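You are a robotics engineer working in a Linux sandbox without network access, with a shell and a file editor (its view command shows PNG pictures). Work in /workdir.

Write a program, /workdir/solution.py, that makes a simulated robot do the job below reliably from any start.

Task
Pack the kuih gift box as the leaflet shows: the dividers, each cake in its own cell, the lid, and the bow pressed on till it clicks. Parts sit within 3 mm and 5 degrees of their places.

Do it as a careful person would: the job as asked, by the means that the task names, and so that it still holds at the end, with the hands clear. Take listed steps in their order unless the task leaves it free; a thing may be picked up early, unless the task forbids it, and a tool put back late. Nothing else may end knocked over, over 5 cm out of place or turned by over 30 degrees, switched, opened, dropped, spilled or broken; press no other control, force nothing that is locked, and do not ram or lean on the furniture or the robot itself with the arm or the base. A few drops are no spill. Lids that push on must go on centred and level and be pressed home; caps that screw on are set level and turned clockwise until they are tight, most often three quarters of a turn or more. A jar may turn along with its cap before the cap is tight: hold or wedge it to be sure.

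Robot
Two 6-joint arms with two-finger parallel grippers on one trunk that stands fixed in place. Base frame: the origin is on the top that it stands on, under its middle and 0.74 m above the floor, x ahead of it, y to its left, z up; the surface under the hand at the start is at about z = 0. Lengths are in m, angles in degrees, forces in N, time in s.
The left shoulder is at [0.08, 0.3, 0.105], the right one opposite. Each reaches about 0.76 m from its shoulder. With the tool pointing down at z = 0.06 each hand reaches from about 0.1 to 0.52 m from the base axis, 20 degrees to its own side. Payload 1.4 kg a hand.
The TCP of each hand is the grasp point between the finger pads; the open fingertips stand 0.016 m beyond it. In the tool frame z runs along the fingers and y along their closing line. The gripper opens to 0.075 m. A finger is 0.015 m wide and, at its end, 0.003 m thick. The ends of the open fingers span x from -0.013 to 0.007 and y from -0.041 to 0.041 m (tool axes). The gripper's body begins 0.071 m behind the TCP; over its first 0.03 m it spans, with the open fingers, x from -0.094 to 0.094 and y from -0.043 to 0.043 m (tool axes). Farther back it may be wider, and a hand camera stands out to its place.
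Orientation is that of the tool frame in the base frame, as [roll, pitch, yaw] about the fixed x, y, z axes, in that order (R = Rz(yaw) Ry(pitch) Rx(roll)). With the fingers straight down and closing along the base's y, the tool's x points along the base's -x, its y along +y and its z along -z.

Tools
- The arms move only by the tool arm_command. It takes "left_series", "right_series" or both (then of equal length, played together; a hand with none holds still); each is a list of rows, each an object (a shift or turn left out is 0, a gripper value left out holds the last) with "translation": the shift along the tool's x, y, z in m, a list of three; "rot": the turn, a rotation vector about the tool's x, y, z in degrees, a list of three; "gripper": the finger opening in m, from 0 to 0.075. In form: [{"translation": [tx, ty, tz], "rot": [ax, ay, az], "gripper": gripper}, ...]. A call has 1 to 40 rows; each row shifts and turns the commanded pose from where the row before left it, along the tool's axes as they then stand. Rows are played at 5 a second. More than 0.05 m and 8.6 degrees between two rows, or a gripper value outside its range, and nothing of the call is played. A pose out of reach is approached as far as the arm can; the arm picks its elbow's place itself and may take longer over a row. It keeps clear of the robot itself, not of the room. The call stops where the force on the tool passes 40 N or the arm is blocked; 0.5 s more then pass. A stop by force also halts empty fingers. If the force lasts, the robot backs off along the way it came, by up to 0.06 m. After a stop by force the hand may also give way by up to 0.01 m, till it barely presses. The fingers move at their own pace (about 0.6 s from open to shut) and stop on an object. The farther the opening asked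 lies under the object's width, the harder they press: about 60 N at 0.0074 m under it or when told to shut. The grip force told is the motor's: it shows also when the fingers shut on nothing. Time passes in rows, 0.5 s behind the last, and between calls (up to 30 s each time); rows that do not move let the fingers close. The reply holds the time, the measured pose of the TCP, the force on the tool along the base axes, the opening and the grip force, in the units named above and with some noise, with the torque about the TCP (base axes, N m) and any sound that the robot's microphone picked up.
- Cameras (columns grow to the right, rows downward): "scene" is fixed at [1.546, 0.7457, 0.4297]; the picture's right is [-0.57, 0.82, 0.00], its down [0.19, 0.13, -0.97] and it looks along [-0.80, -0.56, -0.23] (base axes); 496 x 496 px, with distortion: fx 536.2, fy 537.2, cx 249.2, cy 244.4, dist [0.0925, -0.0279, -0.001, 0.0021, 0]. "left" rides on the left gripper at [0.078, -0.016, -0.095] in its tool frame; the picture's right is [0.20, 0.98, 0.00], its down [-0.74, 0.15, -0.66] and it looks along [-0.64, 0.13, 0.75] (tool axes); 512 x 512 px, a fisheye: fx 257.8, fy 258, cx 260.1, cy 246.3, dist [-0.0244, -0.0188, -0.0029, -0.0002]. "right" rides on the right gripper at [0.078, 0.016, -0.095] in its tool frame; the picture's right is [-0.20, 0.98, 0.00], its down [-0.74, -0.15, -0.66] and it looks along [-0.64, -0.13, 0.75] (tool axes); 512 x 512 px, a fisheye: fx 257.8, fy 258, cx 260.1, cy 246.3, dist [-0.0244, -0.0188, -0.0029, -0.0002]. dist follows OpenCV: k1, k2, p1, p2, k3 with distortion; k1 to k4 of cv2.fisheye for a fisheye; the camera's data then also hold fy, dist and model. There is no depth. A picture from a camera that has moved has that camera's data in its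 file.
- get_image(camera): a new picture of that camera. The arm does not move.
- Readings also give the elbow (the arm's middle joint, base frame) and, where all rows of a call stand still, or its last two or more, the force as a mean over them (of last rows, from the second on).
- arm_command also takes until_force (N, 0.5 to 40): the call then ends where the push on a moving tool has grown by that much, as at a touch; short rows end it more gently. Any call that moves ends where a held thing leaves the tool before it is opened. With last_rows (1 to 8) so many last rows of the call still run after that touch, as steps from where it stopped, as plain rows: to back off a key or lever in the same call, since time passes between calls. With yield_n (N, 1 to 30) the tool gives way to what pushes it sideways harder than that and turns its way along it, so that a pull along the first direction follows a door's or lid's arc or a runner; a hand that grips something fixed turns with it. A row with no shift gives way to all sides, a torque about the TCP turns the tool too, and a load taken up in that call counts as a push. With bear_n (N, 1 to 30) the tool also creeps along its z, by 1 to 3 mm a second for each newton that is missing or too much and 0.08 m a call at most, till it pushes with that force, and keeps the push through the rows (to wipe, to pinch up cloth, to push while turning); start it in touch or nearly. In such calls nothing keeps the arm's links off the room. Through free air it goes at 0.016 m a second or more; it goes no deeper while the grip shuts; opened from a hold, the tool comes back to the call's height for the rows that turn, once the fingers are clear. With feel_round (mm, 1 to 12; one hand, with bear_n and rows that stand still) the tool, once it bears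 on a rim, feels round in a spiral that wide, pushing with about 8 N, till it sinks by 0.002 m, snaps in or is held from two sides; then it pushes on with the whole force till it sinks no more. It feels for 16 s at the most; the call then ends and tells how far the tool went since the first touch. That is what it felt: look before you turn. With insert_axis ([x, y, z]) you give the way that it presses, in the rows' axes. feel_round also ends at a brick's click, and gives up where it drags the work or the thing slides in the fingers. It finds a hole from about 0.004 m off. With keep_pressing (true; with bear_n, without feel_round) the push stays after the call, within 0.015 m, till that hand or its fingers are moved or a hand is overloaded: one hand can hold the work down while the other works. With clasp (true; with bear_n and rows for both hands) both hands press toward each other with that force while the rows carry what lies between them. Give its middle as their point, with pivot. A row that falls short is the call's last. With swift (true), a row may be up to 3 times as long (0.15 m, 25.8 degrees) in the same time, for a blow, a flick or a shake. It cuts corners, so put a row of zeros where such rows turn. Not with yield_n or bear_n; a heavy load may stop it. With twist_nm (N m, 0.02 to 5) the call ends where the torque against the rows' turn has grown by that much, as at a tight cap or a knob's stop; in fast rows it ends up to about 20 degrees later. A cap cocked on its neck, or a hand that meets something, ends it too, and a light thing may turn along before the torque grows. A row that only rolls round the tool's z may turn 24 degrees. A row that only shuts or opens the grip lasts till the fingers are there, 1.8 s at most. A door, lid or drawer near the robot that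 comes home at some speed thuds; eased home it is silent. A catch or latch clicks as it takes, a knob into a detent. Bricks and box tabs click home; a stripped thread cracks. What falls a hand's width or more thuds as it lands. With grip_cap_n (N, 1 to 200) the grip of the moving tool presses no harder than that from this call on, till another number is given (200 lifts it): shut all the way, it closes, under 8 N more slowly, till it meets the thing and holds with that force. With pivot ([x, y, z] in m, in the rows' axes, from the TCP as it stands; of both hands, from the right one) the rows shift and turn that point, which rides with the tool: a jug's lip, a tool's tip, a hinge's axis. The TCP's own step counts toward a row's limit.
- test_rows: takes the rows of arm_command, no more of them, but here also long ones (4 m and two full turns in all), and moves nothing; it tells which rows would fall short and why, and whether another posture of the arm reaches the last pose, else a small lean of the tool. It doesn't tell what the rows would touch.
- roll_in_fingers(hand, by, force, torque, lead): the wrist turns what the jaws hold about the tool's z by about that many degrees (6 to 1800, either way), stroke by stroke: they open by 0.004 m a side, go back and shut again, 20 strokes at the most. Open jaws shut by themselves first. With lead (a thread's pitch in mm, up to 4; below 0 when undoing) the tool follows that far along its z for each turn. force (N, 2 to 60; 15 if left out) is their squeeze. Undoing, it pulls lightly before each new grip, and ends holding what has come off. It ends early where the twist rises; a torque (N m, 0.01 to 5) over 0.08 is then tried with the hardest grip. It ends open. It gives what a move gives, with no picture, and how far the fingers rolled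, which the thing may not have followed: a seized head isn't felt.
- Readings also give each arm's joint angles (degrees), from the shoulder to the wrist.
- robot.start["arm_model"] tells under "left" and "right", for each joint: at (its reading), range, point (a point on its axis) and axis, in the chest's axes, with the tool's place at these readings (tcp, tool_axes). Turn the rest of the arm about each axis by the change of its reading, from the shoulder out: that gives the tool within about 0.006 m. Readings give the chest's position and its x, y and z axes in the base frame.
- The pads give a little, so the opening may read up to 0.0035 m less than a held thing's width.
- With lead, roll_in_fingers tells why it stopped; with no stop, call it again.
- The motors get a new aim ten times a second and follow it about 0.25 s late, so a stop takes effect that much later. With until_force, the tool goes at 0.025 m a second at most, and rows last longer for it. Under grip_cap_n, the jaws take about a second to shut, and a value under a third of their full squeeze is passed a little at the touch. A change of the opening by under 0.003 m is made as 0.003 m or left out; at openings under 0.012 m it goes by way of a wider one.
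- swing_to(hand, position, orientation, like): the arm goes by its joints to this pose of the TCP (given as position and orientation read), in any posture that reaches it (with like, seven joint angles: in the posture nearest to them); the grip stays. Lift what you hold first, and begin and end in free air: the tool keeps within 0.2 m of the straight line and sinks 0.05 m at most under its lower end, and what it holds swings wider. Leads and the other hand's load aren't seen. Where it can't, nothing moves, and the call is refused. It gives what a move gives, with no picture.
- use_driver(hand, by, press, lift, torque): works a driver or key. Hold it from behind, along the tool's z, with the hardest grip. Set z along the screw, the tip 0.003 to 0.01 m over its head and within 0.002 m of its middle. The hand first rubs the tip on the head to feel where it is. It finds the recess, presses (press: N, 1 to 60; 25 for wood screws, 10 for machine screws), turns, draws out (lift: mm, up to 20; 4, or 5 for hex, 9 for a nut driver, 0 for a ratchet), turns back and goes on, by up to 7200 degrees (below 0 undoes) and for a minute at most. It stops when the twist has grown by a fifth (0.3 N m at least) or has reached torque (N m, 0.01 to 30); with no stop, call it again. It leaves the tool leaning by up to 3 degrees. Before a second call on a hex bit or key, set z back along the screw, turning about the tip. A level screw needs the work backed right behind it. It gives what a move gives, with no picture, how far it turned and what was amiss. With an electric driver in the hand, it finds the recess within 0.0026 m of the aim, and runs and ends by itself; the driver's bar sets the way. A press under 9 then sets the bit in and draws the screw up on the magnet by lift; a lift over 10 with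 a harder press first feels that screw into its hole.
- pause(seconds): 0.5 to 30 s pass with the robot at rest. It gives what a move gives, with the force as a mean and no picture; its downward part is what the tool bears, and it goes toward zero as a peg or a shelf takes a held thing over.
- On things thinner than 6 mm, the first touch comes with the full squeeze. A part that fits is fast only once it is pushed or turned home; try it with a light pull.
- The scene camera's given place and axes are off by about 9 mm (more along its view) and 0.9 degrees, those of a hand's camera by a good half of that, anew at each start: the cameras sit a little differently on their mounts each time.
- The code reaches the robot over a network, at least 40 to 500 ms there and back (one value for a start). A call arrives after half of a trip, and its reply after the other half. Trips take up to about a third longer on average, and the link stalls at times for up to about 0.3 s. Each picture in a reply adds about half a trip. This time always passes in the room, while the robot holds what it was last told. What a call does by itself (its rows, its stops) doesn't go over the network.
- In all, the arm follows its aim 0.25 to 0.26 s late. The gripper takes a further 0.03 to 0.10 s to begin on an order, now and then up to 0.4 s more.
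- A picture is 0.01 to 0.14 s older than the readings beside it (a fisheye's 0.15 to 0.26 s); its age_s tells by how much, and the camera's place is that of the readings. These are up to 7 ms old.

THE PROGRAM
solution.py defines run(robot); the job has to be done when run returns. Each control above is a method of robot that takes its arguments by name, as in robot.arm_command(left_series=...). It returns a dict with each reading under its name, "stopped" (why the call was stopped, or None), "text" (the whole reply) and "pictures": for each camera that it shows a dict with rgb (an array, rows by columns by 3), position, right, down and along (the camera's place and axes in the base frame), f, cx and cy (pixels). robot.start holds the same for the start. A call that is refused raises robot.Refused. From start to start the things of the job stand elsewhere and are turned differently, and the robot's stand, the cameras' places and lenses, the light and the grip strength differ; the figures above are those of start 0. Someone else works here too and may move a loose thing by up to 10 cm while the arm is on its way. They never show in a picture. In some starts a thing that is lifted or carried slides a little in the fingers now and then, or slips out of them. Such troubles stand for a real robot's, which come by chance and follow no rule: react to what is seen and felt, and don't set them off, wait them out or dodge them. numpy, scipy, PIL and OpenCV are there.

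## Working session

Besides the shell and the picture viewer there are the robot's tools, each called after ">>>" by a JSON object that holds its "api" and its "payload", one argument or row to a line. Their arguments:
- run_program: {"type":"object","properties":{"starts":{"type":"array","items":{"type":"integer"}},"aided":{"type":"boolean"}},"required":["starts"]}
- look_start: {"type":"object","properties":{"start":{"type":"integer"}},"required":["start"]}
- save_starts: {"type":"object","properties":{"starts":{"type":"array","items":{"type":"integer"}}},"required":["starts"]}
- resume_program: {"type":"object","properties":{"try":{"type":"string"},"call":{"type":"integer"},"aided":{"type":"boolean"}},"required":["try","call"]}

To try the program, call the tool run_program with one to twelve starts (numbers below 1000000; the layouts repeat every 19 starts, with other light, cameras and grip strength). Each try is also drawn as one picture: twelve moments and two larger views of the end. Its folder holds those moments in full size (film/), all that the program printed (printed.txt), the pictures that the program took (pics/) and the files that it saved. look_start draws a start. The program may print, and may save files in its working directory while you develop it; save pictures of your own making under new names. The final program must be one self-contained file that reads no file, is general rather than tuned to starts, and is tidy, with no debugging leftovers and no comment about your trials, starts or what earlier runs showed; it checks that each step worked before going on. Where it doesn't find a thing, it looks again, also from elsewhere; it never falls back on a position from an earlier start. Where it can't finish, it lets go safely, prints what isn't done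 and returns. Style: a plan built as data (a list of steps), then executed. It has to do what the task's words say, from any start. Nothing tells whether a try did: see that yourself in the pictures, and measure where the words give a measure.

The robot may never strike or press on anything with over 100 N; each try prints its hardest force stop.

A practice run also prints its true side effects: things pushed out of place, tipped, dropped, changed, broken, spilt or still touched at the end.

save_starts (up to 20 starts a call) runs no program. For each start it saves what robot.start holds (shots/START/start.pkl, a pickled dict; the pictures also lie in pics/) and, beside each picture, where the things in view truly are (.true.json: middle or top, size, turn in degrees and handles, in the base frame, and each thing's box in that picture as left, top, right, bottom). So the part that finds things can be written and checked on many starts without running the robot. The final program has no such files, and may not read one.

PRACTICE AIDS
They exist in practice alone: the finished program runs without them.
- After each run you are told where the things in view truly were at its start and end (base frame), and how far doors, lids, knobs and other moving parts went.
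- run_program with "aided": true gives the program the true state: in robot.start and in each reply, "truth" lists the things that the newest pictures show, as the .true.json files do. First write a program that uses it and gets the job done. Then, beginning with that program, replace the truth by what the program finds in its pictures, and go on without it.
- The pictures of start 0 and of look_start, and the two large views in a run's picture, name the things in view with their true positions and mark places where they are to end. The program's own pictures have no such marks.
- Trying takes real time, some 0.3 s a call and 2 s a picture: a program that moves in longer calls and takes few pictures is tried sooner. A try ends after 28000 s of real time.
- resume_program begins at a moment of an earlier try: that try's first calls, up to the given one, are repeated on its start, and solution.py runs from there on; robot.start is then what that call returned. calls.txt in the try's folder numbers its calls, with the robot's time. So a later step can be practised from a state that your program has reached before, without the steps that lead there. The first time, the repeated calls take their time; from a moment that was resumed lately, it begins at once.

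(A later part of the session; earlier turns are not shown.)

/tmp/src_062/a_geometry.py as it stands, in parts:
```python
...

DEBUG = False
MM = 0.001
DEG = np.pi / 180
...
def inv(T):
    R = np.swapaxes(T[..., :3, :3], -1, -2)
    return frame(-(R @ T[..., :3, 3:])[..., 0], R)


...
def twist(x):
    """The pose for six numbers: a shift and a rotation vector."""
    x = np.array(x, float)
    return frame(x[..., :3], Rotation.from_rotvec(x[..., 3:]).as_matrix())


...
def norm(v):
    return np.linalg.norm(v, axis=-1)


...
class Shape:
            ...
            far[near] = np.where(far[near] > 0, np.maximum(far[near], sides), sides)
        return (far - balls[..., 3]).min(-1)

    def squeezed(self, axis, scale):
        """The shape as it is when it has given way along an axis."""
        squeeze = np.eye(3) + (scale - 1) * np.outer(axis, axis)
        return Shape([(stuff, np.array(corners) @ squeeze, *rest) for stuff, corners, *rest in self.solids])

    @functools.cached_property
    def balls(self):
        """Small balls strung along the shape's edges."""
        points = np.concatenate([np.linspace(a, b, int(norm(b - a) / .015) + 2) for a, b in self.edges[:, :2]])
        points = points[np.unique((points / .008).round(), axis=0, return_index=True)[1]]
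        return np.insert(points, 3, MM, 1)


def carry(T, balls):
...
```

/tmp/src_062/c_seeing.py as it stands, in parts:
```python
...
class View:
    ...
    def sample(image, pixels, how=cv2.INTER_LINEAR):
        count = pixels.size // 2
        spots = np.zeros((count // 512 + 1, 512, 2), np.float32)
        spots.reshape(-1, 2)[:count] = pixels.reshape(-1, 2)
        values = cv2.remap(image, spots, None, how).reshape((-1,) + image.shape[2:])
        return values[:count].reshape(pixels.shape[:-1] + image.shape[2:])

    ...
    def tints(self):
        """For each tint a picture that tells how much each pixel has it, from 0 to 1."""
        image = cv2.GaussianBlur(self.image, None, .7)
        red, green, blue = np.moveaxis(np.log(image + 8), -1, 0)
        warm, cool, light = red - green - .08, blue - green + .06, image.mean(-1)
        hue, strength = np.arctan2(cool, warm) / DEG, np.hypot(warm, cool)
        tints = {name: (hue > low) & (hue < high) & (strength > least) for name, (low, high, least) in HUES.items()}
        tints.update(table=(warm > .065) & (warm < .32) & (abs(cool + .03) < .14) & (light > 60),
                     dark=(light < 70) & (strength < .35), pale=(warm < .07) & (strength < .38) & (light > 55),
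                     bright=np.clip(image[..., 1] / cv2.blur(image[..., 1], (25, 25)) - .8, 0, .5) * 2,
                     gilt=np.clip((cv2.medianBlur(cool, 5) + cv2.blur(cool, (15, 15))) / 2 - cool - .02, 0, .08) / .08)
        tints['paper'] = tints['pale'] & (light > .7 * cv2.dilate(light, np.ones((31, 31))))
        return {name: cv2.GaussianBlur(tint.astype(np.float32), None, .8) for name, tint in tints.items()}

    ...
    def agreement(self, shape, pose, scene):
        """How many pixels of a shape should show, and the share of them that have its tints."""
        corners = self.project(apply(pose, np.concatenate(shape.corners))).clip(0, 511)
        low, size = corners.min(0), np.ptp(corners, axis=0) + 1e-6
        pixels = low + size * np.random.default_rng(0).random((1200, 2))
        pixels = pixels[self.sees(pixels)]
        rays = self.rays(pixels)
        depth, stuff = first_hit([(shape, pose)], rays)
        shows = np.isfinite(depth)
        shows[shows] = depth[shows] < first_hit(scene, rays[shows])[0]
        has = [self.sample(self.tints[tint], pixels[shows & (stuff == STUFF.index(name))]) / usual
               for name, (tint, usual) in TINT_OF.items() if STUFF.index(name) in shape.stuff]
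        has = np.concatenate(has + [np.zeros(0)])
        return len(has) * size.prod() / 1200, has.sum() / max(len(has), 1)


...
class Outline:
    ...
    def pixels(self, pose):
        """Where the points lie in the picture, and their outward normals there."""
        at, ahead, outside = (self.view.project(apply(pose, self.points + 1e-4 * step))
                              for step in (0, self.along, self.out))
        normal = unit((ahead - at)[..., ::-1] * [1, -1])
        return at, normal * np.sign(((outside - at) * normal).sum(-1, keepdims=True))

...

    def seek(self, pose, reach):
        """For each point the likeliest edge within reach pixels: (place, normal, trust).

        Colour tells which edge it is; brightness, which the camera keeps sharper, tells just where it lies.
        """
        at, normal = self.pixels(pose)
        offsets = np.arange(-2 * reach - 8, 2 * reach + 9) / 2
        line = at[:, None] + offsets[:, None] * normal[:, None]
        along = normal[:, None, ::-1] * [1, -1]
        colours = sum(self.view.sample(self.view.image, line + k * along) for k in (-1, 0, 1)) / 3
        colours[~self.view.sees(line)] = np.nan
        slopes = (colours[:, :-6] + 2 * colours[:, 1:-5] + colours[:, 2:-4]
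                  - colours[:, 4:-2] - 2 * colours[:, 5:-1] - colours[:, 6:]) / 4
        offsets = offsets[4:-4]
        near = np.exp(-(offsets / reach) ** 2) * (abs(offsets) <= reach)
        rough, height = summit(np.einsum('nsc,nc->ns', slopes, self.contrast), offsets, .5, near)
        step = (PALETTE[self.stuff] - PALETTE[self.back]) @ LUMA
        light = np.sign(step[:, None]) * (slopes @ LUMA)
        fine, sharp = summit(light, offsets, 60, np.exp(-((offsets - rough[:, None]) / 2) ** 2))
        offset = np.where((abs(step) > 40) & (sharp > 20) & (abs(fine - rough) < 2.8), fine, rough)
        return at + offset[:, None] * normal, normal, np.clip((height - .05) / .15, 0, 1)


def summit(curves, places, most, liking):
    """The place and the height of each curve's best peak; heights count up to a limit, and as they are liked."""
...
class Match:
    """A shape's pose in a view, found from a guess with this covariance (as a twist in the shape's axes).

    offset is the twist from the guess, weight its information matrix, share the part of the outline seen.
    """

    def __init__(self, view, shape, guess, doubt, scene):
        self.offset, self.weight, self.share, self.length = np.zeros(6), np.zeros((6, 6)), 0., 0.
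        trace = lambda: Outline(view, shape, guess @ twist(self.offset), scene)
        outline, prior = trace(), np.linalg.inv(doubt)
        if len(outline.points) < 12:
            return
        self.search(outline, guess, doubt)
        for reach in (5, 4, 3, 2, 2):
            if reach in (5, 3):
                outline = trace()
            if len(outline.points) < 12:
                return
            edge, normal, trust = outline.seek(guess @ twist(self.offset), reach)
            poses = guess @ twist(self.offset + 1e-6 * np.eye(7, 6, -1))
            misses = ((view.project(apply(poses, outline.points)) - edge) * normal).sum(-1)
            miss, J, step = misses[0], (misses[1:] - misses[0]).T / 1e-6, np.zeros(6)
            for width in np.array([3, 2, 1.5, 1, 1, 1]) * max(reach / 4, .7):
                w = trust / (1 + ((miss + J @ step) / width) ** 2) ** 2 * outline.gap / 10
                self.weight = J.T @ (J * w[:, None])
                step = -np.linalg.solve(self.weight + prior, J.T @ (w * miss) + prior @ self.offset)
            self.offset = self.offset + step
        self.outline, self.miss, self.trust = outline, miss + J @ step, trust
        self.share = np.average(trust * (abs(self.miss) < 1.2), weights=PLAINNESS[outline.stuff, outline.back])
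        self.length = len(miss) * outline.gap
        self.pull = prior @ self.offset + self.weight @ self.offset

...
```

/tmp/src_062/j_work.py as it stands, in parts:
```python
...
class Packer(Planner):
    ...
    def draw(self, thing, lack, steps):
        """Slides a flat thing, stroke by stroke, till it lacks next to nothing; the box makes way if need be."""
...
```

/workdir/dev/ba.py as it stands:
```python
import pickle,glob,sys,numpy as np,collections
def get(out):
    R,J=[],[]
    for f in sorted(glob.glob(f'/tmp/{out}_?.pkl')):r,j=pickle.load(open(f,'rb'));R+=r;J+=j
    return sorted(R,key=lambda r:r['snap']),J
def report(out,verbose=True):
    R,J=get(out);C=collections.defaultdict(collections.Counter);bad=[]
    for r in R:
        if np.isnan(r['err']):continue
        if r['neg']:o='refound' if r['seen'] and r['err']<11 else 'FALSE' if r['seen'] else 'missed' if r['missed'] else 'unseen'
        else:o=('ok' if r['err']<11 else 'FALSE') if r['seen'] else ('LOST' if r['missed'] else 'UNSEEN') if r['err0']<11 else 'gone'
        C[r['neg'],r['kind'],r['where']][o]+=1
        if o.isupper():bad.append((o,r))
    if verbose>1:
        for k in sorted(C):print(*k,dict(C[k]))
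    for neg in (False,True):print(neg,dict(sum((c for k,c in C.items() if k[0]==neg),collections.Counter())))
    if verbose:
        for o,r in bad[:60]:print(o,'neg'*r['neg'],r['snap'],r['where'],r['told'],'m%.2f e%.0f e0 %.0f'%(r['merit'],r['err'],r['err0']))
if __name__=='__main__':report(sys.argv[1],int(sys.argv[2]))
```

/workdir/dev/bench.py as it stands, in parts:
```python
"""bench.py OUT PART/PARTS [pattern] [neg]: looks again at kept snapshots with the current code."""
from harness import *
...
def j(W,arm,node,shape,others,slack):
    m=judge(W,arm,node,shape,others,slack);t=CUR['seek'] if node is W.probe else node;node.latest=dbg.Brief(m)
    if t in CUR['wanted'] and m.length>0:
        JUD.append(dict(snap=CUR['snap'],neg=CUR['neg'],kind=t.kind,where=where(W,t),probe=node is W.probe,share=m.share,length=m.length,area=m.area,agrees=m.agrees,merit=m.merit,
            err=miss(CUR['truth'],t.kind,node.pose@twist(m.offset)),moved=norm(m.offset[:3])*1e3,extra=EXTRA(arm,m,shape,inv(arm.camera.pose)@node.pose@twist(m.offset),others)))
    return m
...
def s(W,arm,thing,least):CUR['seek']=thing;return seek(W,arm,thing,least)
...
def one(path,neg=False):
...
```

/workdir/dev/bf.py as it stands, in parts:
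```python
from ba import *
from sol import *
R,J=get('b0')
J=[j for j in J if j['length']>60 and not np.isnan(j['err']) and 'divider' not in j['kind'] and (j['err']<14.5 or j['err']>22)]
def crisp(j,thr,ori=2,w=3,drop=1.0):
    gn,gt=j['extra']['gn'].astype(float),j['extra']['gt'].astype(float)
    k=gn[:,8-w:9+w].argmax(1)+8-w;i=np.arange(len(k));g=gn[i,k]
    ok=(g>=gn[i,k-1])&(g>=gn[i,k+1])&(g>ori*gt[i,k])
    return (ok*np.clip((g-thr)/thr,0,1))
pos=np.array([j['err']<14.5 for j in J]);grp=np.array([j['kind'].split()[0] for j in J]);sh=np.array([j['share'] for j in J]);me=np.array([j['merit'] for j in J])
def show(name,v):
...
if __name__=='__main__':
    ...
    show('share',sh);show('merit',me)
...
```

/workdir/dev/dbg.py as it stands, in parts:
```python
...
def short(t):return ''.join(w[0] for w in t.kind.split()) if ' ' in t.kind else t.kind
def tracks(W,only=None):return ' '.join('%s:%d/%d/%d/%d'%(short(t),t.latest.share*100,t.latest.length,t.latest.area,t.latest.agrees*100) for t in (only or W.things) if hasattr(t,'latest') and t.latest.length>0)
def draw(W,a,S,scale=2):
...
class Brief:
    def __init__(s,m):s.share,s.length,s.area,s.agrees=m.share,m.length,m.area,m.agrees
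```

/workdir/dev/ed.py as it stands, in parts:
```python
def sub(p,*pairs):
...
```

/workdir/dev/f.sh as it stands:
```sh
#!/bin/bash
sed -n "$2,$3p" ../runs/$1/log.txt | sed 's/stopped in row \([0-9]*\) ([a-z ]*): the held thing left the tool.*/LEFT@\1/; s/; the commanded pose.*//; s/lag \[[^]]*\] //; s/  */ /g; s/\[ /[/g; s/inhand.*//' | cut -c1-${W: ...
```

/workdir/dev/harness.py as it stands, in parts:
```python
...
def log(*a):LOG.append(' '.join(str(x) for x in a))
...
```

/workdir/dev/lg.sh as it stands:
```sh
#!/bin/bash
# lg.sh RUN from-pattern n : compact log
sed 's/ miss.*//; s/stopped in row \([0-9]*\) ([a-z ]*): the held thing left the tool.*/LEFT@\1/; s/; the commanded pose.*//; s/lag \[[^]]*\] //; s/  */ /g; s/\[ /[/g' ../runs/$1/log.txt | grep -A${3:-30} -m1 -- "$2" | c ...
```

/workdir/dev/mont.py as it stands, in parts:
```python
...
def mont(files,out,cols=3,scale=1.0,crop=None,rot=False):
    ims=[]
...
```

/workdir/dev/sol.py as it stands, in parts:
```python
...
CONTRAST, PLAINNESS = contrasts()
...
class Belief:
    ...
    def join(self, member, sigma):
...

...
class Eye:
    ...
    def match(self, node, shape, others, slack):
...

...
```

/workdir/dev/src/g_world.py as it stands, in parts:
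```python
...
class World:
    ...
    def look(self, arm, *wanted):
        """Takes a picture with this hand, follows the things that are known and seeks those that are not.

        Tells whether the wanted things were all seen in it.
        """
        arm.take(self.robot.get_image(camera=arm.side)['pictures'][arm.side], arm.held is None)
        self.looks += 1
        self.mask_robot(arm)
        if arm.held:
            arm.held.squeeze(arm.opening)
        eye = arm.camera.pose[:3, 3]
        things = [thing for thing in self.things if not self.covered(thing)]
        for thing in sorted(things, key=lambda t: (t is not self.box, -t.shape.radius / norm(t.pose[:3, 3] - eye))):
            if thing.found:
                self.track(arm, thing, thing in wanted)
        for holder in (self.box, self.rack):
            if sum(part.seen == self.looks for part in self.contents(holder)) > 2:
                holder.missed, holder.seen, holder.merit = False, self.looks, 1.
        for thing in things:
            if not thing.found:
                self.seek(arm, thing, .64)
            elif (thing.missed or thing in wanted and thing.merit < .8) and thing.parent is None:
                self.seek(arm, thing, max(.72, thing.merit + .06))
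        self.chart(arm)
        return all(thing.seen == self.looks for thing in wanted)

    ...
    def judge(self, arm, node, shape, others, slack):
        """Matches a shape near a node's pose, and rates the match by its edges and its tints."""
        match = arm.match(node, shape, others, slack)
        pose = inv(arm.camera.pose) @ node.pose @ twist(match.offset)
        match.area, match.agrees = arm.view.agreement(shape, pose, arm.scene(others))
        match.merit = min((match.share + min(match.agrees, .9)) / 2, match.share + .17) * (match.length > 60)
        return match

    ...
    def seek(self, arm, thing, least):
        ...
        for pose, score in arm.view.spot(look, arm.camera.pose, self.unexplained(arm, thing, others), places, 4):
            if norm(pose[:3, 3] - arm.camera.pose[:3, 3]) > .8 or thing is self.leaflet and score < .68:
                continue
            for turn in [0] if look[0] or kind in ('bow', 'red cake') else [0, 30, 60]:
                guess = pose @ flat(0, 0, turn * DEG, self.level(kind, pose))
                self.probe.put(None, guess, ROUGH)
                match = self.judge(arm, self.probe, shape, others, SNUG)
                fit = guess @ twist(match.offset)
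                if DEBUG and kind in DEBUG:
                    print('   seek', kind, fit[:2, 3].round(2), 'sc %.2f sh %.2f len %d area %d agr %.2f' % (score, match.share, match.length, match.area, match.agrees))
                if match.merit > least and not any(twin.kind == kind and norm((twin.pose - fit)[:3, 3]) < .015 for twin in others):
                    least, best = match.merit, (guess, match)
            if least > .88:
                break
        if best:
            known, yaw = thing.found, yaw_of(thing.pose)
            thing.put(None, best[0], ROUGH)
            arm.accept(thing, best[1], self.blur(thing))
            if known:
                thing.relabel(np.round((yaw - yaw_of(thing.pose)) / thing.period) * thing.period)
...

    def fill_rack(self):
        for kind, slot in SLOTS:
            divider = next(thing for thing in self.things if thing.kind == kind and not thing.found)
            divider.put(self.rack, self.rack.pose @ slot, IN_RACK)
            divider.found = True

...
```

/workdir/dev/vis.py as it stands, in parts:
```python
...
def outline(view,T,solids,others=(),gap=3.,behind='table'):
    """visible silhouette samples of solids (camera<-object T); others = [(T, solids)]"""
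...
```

```bash
cd /workdir/dev; cat > bg.py <<'EOF'
from bf import *
first=set();T=[]
for j in J:
    e=j['extra'];rgb=e['rgb'].astype(float)
    r,g,b=np.log(rgb+8).T;warm,cool,light=r-g-.08,b-g+.06,rgb.mean(-1);st=np.hypot(warm,cool)
    j['wash']=((light>165)&(st<.33)&~((warm>.065)&(abs(cool+.03)<.07))).mean() if len(rgb) else 0
    c=crisp(j,.02,1.5,3);j['crisp']=c.mean();j['both']=np.average(np.maximum(e['good'],c),weights=PLAINNESS[e['stuff'],e['back']])
    k=(j['snap'],j['neg'],j['kind'],j['probe']);j['first']=k not in first;first.add(k)
f=lambda j:'%s %s %s s%.0f c%.0f b%.0f a%.0f w%.0f L%d A%d e%.0f'%(j['snap'][1:].replace('_start','/'),j['kind'][:4],j['where'][0],j['share']*100,j['crisp']*100,j['both']*100,j['agrees']*100,j['wash']*100,j['length'],j['area'],j['err'])
P=[j for j in J if j['first'] and not j['neg'] and not j['probe'] and j['err']<14.5 and j['kind']!='box']
print(len(P));print('\n'.join(f(j) for j in sorted(P,key=lambda j:j['merit'])[:32]))
N=[j for j in J if j['err']>22 and j['kind']!='box' and not j['snap'].startswith('071_start34')]
print(len(N));print('\n'.join(f(j)+' probe'*j['probe'] for j in sorted(N,key=lambda j:-min(j['both'],j['agrees']+.3))[:16]))
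EOF
python3 bg.py
```

```text
1135
71/34_081 pink f s23 c82 b92 a4 w51 L194 A2510 e9
65/25_080 yell f s1 c11 b11 a80 w11 L186 A3100 e1
71/34_086 pink f s38 c77 b90 a2 w31 L192 A2427 e9
71/33_092 gree h s7 c31 b41 a68 w0 L200 A3292 e12
64/3_176 bow f s11 c27 b29 a103 w0 L162 A2832 e9
71/34_078 pink f s39 c78 b91 a20 w43 L220 A3200 e9
71/34_083 pink f s35 c85 b95 a25 w37 L222 A3290 e9
64/16_070 gree h s14 c29 b32 a85 w0 L196 A4163 e8
71/34_085 pink f s36 c72 b81 a28 w38 L194 A2470 e9
64/10_129 pink b s62 c100 b100 a2 w40 L148 A1259 e1
71/34_080 pink f s38 c80 b90 a27 w40 L218 A3169 e9
71/34_074 pink f s38 c81 b90 a28 w40 L222 A3295 e9
71/31_126 bow h s16 c31 b33 a90 w0 L196 A3750 e4
71/34_076 pink f s48 c92 b94 a33 w36 L220 A3230 e9
71/34_096 pink b s70 c100 b100 a28 w44 L180 A1973 e9
71/34_109 gree f s54 c93 b96 a51 w55 L276 A3205 e10
71/32_152 bow h s39 c72 b75 a66 w1 L212 A4066 e2
71/34_091 pink f s61 c83 b95 a48 w15 L222 A3276 e9
71/32_143 bow h s44 c74 b76 a66 w1 L210 A4058 e2
71/32_149 bow h s41 c73 b76 a68 w1 L212 A4068 e1
71/32_142 bow h s42 c77 b78 a67 w1 L212 A4061 e1
71/32_148 bow h s44 c80 b80 a66 w1 L210 A4068 e1
71/32_139 bow h s41 c83 b84 a69 w1 L206 A4064 e1
71/34_092 pink f s64 c88 b95 a46 w0 L244 A4899 e9
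71/32_151 bow h s42 c81 b80 a69 w1 L206 A4066 e1
71/34_114 gree f s47 c94 b96 a63 w47 L280 A3301 e10
71/32_134 bow h s44 c82 b86 a68 w0 L204 A4012 e2
71/32_146 bow h s46 c74 b78 a66 w1 L204 A4057 e2
71/34_129 gree f s58 c69 b80 a54 w55 L344 A5015 e11
71/32_136 bow h s44 c80 b82 a68 w1 L204 A4075 e2
71/32_140 bow h s44 c73 b76 a69 w0 L208 A4069 e2
71/32_145 bow h s43 c81 b81 a71 w1 L208 A4064 e1
767
65/24_085 gree f s57 c58 b86 a109 w0 L256 A3863 e74 probe
65/24_085 gree f s58 c60 b85 a110 w0 L254 A3848 e74 probe
65/24_085 gree f s55 c64 b84 a109 w0 L256 A3875 e74 probe
64/0_098 gree f s46 c69 b84 a87 w1 L352 A6105 e74 probe
64/0_098 gree f s46 c69 b84 a87 w1 L352 A6112 e74 probe
64/0_099 gree f s70 c50 b83 a100 w1 L468 A13881 e86 probe
64/0_099 gree f s45 c65 b81 a85 w3 L527 A13497 e78 probe
64/0_099 gree f s44 c65 b80 a86 w3 L531 A13499 e78 probe
65/20_067 gree f s51 c59 b75 a105 w0 L312 A4443 e88 probe
65/20_067 gree f s50 c59 b75 a105 w0 L310 A4416 e88
65/20_067 gree f s39 c38 b74 a92 w1 L150 A2073 e113 probe
64/0_092 gree f s38 c53 b71 a61 w15 L314 A3692 e67
64/16_074 gree f s54 c64 b69 a65 w0 L122 A707 e70 probe
65/20_067 gree f s43 c36 b68 a91 w1 L150 A1934 e116 probe
65/25_111 gree f s65 c56 b66 a83 w19 L160 A2020 e133 probe
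64/0_098 gree f s53 c54 b66 a102 w1 L358 A6099 e79 probe
```

```bash
cd /workdir/dev; cat > /tmp/p.py <<'EOF'
from ed import sub
sub('src/c_seeing.py',
"""    @functools.cached_property
    def tints(self):""","""    @functools.cached_property
    def slopes(self):
        \"\"\"By what part each colour changes from pixel to pixel, rightward and downward.\"\"\"
        image = np.log(cv2.GaussianBlur(self.image, None, .8) + 20)
        return cv2.Sobel(image, -1, 1, 0) / 8, cv2.Sobel(image, -1, 0, 1) / 8

    @functools.cached_property
    def tints(self):""",
"""        tints['paper'] =""","""        tints['glare'] = (light > 165) & (strength < .33) & ((warm < .065) | (abs(cool + .03) > .07))
        tints['paper'] =""",
"""and the share of them that have its tints.""","""and the share of them that have its tints or are washed out.""",
"""        has = [self.sample(self.tints[tint], pixels[shows & (stuff == STUFF.index(name))]) / usual
               for name, (tint, usual) in TINT_OF.items() if STUFF.index(name) in shape.stuff]
        has = np.concatenate(has + [np.zeros(0)])
        return len(has) * size.prod() / 1200, has.sum() / max(len(has), 1)
""","""        has, count = 0., 0
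        for name, (tint, usual) in TINT_OF.items():
            spots = pixels[shows & (stuff == STUFF.index(name))]
            if len(spots):
                has += np.maximum(self.sample(self.tints[tint], spots) / usual, self.sample(self.tints['glare'], spots)).sum()
                count += len(spots)
        return count * size.prod() / 1200, has / max(count, 1)
""",
"""    def seek(self, pose, reach):""","""    def crispness(self, pose):
        \"\"\"The part of the outline along which there runs an edge, of whatever colours.\"\"\"
        at, normal = self.pixels(pose)
        along, offsets = normal[:, None, ::-1] * [1, -1], np.arange(-4, 5) / 2
        line = at[:, None] + offsets[:, None] * normal[:, None]
        slopes = np.stack([sum(self.view.sample(image, line + k * along) for k in (-1.5, 0, 1.5)) / 3
                           for image in self.view.slopes], -1)
        across, askew = (norm((slopes * way[:, :, None]).sum(-1)) for way in (normal[:, None], along))
        height = summit(across, offsets[1:-1], 1, (across > 1.5 * askew)[:, 1:-1])[1]
        return np.clip(height / .02 - 1, 0, 1).mean()

    def seek(self, pose, reach):""",
"""share the part of the outline seen.
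""","""share the part of the outline that is seen
    in the expected colours, and crisp the part that is seen at all.
""",
"""        self.offset, self.weight, self.share, self.length = np.zeros(6), np.zeros((6, 6)), 0., 0.
""","""        self.offset, self.weight = np.zeros(6), np.zeros((6, 6))
        self.share = self.crisp = self.length = 0.
""",
"""        self.outline, self.miss, self.trust = outline, miss + J @ step, trust
        self.share = np.average(trust * (abs(self.miss) < 1.2), weights=PLAINNESS[outline.stuff, outline.back])
        self.length = len(miss) * outline.gap
""","""        self.share = np.average(trust * (abs(miss + J @ step) < 1.2), weights=PLAINNESS[outline.stuff, outline.back])
        self.crisp, self.length = outline.crispness(guess @ twist(self.offset)), len(miss) * outline.gap
""")
sub('src/g_world.py',
"""        match.merit = min((match.share + min(match.agrees, .9)) / 2, match.share + .17) * (match.length > 60)
""","""        edges = max(match.share, match.crisp - .1)
        match.merit = min((edges + min(match.agrees, .9)) / 2, edges + .17) * (match.length > 60)
""",
"""                self.seek(arm, thing, max(.72, thing.merit + .06))""",
"""                self.seek(arm, thing, max(.8 if thing.seen == self.looks else .72, thing.merit + .06))""",
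"""                if DEBUG and kind in DEBUG:
                    print('   seek', kind, fit[:2, 3].round(2), 'sc %.2f sh %.2f len %d area %d agr %.2f' % (score, match.share, match.length, match.area, match.agrees))
                if match.merit > least and not any(twin.kind == kind and norm((twin.pose - fit)[:3, 3]) < .015 for twin in others):
""","""                if match.merit > least and not self.crowded(thing, fit, others):
""",
"""    def fill_rack(self):""","""    def crowded(self, thing, pose, others):
        \"\"\"Whether a thing could not stand at a pose, for its twin is there or the tray's rim.\"\"\"
        if thing.family == 'cake' and 90 * MM < abs((inv(self.tray.pose) @ pose)[:2, 3]).max() < 124 * MM:
            return True
        return any(twin.kind == thing.kind and norm((twin.pose - pose)[:3, 3]) < .015 for twin in others)

    def fill_rack(self):""")
sub('src/a_geometry.py',"DEBUG = False\n","")
sub('dbg.py',"'%s:%d/%d/%d/%d'%(short(t),t.latest.share*100,","'%s:%d,%d/%d/%d/%d'%(short(t),t.latest.share*100,getattr(t.latest,'crisp',0)*100,",
"s.share,s.length,s.area,s.agrees=m.share,","s.crisp,s.share,s.length,s.area,s.agrees=m.crisp,m.share,")
sub('bench.py',"share=m.share,","share=m.share,crisp=m.crisp,")
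sub('ba.py',"bad[:60]","bad[:40]")
EOF
python3 - < /tmp/p.py; python3 build.py xf.py; cat > b.sh <<'EOF'
#!/bin/bash
export OMP_NUM_THREADS=1 OPENBLAS_NUM_THREADS=1
python3 bench.py $1 0/2 "$2" $3 > /tmp/s1.txt 2>&1 & python3 bench.py $1 1/2 "$2" $3 > /tmp/s2.txt 2>&1; wait; cat /tmp/s1.txt /tmp/s2.txt | tail -5; python3 ba.py $1 1
EOF
chmod +x b.sh; ./b.sh b1 '071_start3[24]*' neg
```

```text
False {'ok': 348, 'FALSE': 5, 'LOST': 1, 'gone': 4}
True {'refound': 74, 'FALSE': 6, 'missed': 50, 'unseen': 4}
FALSE neg 071_start32_016 free wd:59,37/80/176/87 m0.74 e32 e0 41
FALSE  071_start34_010 free box:17,26/965/13354/67 m0.87 e18 e0 89
FALSE neg 071_start34_010 free box:4,12/1050/14068/62 m0.87 e18 e0 76
FALSE neg 071_start34_020 free yd:32,66/90/469/95 m0.73 e12 e0 12
FALSE neg 071_start34_027 free yd:10,32/156/1764/79 m0.42 e34 e0 35
LOST  071_start34_086 free pc:44,89/192/2415/35 m0.57 e1 e0 1
FALSE neg 071_start34_109 free gc:59,49/126/1852/87 m0.73 e18 e0 12
FALSE  071_start34_111 free gc:69,59/178/1995/110 m0.80 e44 e0 44
FALSE  071_start34_125 free gc:7,45/216/2972/85 m0.67 e44 e0 44
FALSE neg 071_start34_132 free gc:61,60/234/3542/109 m0.76 e43 e0 47
FALSE  071_start34_134 free gc:57,63/270/3226/78 m0.65 e44 e0 44
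FALSE  071_start34_136 free gc:72,67/192/2404/111 m0.81 e46 e0 44
```

```bash
cd /workdir/dev; sed -i 's/        if o.isupper():bad.append((o,r))/        if o.isupper() and not (r["neg"] and "divider" in r["kind"]) and not (o=="FALSE" and not r["neg"] and r["err0"]>20):bad.append((o,r))/' ba.py; ./b.sh b1 '*' neg
```

```text
False {'ok': 2589, 'FALSE': 6, 'UNSEEN': 4, 'LOST': 1, 'gone': 5}
True {'refound': 568, 'missed': 211, 'FALSE': 11, 'unseen': 17}
FALSE neg 064_start0_099 free gc:4,31/420/6474/60 m0.80 e91 e0 71
UNSEEN  064_start16_099 box  m0.00 e0 e0 0
UNSEEN  064_start16_100 box  m0.00 e0 e0 0
UNSEEN  065_start24_099 held bc:21,71/138/911/39 m0.00 e4 e0 3
UNSEEN  065_start25_027 free yd:57,41/170/1164/81 m0.49 e3 e0 3
FALSE neg 071_start34_010 free box:4,12/1050/14068/62 m0.87 e18 e0 76
LOST  071_start34_086 free pc:44,89/192/2415/35 m0.57 e1 e0 1
FALSE neg 071_start34_109 free gc:59,49/126/1852/87 m0.73 e18 e0 12
FALSE neg 071_start34_132 free gc:61,60/234/3542/109 m0.76 e43 e0 47
FALSE  071_start36_092 held gc:92,89/186/2963/128 m0.91 e16 e0 3
```

```bash
cd /workdir/dev; cat > bv.py <<'EOF'
from bench import *
fs=[]
for a in sys.argv[1:]:
    W,arm,r=one(f"/workdir/snap/{a.rstrip('n')}.pkl",a.endswith('n'));fs.append(f'/tmp/{a}.jpg');cv2.imwrite(fs[-1],dbg.draw(W,arm,sol));print([(x['told'],round(x['err']),round(x['jump'])) for x in r])
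os.system('python3 mont.py %s -c 4 -s .6 -k 150 300 900 1024'%' '.join(fs))
EOF
python3 bv.py 064_start0_099n 065_start24_099 071_start36_092 071_start34_132n; W=170 ./lg.sh 071_start36 "look 90" 16
```

```text
[('gc:4,31/420/6474/60', 91, 97)]
[('bc:21,71/138/911/39', 4, 0)]
[('gc:92,89/186/2963/128', 16, 12)]
[('gc:61,60/234/3542/109', 43, 24)]
look 90 left gc:97/272/3115/115 
 297 t516 l 7 p [290.8 -156.5 41.2] F [-2.2 4.3 -0.4] w50.0 g0.0 
look 91 left gc:89/274/4682/117 
 299 t518 l 4 p [291.8 -157.5 25.2] F [1.7 -1.2 1.4] w50.0 g0.0 
 300 t519 l 2 p [291. -156.6 22.4] F [-0.3 0.7 -0.3] w39.0 g0.0 
 301 t521 l 5 p [291.1 -157.1 22. ] F [1.3 -1.2 0.5] w30.2 g1.2 
 302 t524 l 8 p [289.3 -154.9 66.5] F [-3.9 7.9 -4. ] w30.2 g1.5 
look 92 left gc:92/186/2963/128 inhand [4. 0. 29.1 100.6 -100.9 -42.2]
 304 t528 l 17 p [370.6 121.9 77.8] F [1.4 -1.5 0.3] w30.2 g1.6 
look 93 left gc:96/184/3821/71 box:73/960/17146/135 inhand [2.3 -0. 22.2 113.6 -113.5 -25. ]
 306 t532 l 10 p [380. 120.9 65.1] F [-1.8 1.1 -1.8] w30.1 g0.7 
look 94 left gc:90/192/3923/121 box:73/960/14801/129 inhand [4.5 -0.1 21.3 113.1 -113.1 -25.8]
 308 t535 l 8 p [382.5 121.4 30.5] F [-0.8 -0.6 -0.1] w30.1 g1.5 
 309 t536 l 3 p [383.5 120.9 27. ] F [-0.6 0.4 0.2] w30.1 g0.4 
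 310 t538 l 2 p [383.9 120.2 26.9] F [0.9 -0.9 0.5] w40.1 g0.1 
 311 t540 l 8 p [383.7 120.2 77. ] F [-0.4 0.2 -1.1] w40.1 g0.0 
look 95 left gc:100/178/1887/111 box:81/1010/16351/128 
```

View /workdir/dev/v.png

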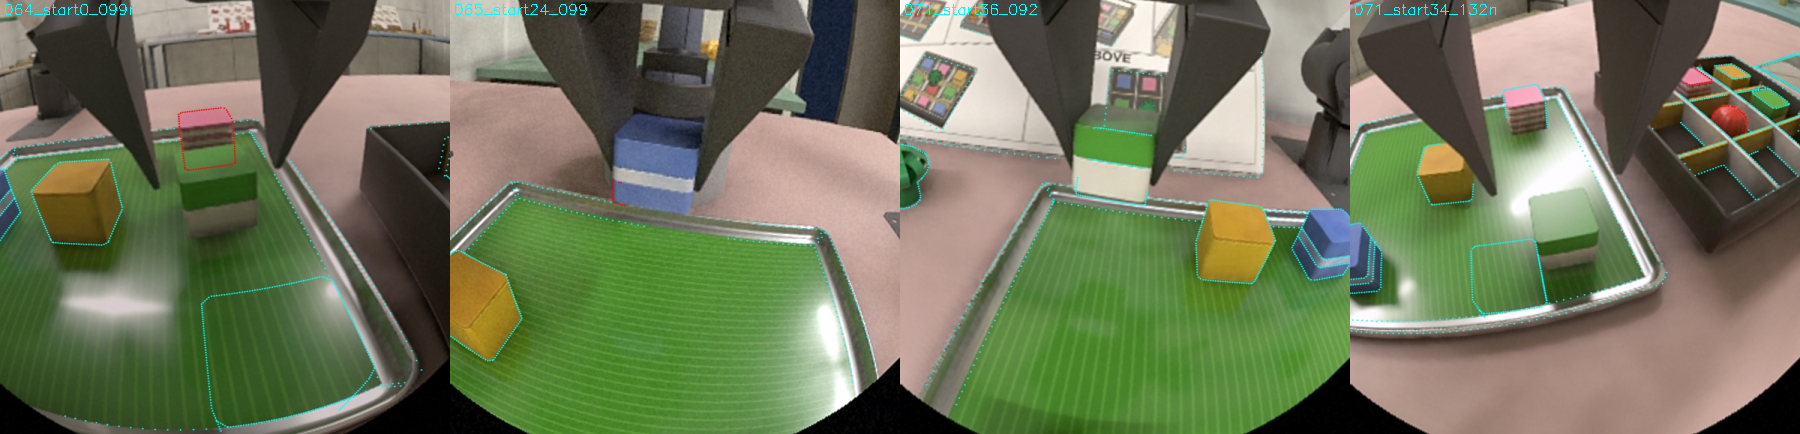

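```bash
cd /workdir/dev; W=170 ./lg.sh 071_start32 "CK 12" 26; echo; grep -n "SETBACK" ../runs/071_start36/log.txt; n=$(grep -n "SETBACK" ../runs/071_start36/log.txt | head -1 | cut -d: -f1); W=150 ./f.sh 071_start36 $((n-18)) $((n+1))
```

```text
CK 12 368
WAY yellow cake left 1.5 tilt 12 at [3.2 -0. 21.1]
 369 t617 l 19 p [229.4 -25. 80.8] F [0.4 0.4 -0.6] w50.4 g0.0 
look 111 left yc:97/210/2966/104 
 371 t619 l 7 p [228.3 -31.4 41.1] F [0.1 0.8 1.3] w50.4 g0.1 
look 112 left yc:90/262/4627/104 
 373 t621 l 4 p [228.8 -31.6 24.9] F [-0.6 0.7 0.7] w50.4 g0.1 
 374 t623 l 2 p [228.7 -31.4 23.9] F [-0.9 0.5 -0.2] w39.2 g0.0 
 375 t625 l 5 p [228.8 -31.5 23.8] F [-0. -0.7 0.9] w31.0 g3.1 
 376 t628 l 8 p [228.8 -30.6 72.9] F [-1. -0.1 -0.4] w23.8 g0.1 LEFT@8
SETBACK the hand was stopped
 377 t629 l 4 p [228.8 -30.6 72.9] F [-0.1 0. -0.2] w23.8 g0.0 
 378 t631 l 4 p [245. -39. 106.2] F [-2.2 3.4 -1.5] w23.8 g0.1 
look 113 left yc:100/190/2382/104 
WAY yellow cake left 1.4 tilt 12 at [3.2 -0. 21.1]
 380 t633 l 4 p [228.6 -22.6 81.5] F [2.9 -4.9 1.2] w50.8 g0.0 
look 114 left yc:21/208/2894/0 
SETBACK the yellow cake is not where it was
WAY yellow cake left 1.5 tilt 20 at [3.9 -0. 21.5]
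 382 t635 l 4 p [303.7 -18.9 78.8] F [-3.8 4.8 -2.1] w50.8 g0.0 
look 115 left yc:99/216/3073/104 
 384 t638 l 7 p [304.4 -27.5 41.3] F [0.3 -0.1 0.2] w50.8 g0.2 
look 116 left yc:100/262/4605/104 
 386 t640 l 4 p [302. -30.1 24.9] F [0.5 0.2 1. ] w50.8 g0.1 
 387 t641 l 3 p [302.7 -29.2 24. ] F [2.1 -2.2 0.1] w50.8 g0.1 
 388 t642 l 3 p [304.1 -27.7 26. ] F [0.5 -0.9 -1. ] w50.8 g0.0 
 389 t643 l 3 p [304.4 -28.1 25.8] F [1.9 -2. 0.3] w50.8 g0.0 

432:SETBACK the yellow cake does not sit right
 364 t629 l 8 p [225.5 -156. 74.3] F [-0.3 0.8 -0.5] w31.0 g3.9 miss [0.9 0.3 -0.3] 0.1
look 110 left yc:98/148/4164/104 
 366 t634 l 20 p [387.7 179.7 77.2] F [4.2 -1.7 0.2] w31.0 g2.9 miss [-0.8 -1.7 -0.4] 0.3
look 111 left yc:97/160/4247/104 box:72/865/11530/112 
 368 t635 l 1 p [390.1 180.6 69.4] F [7.2 -2.4 1.1] w30.6 g2.2 miss [0.3 -0.8 -0.3] 0.3
look 112 left yc:98/162/4198/104 box:74/865/12914/117 
 370 t638 l 8 p [390.3 182.2 32.6] F [-0.4 -0.3 2.5] w30.8 g3.4 miss [0. 0.7 -1.4] 0.4
 371 t639 l 3 p [391.6 182. 31.6] F [2.9 -1.1 2.3] w31.0 g2.2 miss [1.2 -0.5 0.6] 0.4
 372 t641 l 3 p [391.3 180.9 31.6] F [-0.3 0.8 0.7] w30.6 g1.4 miss [1.3 -0.6 0.7] 0.3
 373 t642 l 3 p [391.1 181.2 31.7] F [1. -0.4 0.4] w30.6 g1.4 miss [1.4 0.6 0.8] 0.3
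 374 t643 l 3 p [391.1 181.4 31.5] F [2.3 -1.1 2. ] w30.7 g2.3 miss [1.1 -0.1 0.6] 0.3
 375 t644 l 3 p [391. 181.6 31.5] F [2.8 -0.8 1.5] w30.8 g2.6 miss [0.9 -0.3 0.5] 0.4
 376 t646 l 2 p [388.9 182. 31.2] F [-0.8 -0. -0. ] w39.8 g0.0 
 377 t648 l 8 p [387.9 183.7 80.6] F [2.5 -0.4 0. ] w39.8 g0.0 miss [-1.1 1.6 -0.7] 0.2
look 113 left yc:99/172/1767/105 box:75/885/11510/114 
 379 t650 l 7 p [400. 195.2 106.2] F [-3.9 0.2 -1.9] w39.8 g0.0 miss [-0.9 0.8 -3.6] 0.8
look 114 left yc:96/166/1794/105 
SITS yellow cake False [-2.7 -0.1 -0.1] 0.0 0.0
SETBACK the yellow cake does not sit right
 381 t653 l 7 p [385.5 201.9 107.2] F [2.3 -1. 0.8] w39.8 g0.0 miss [-0.3 -0.3 -0.2] 0.2
```

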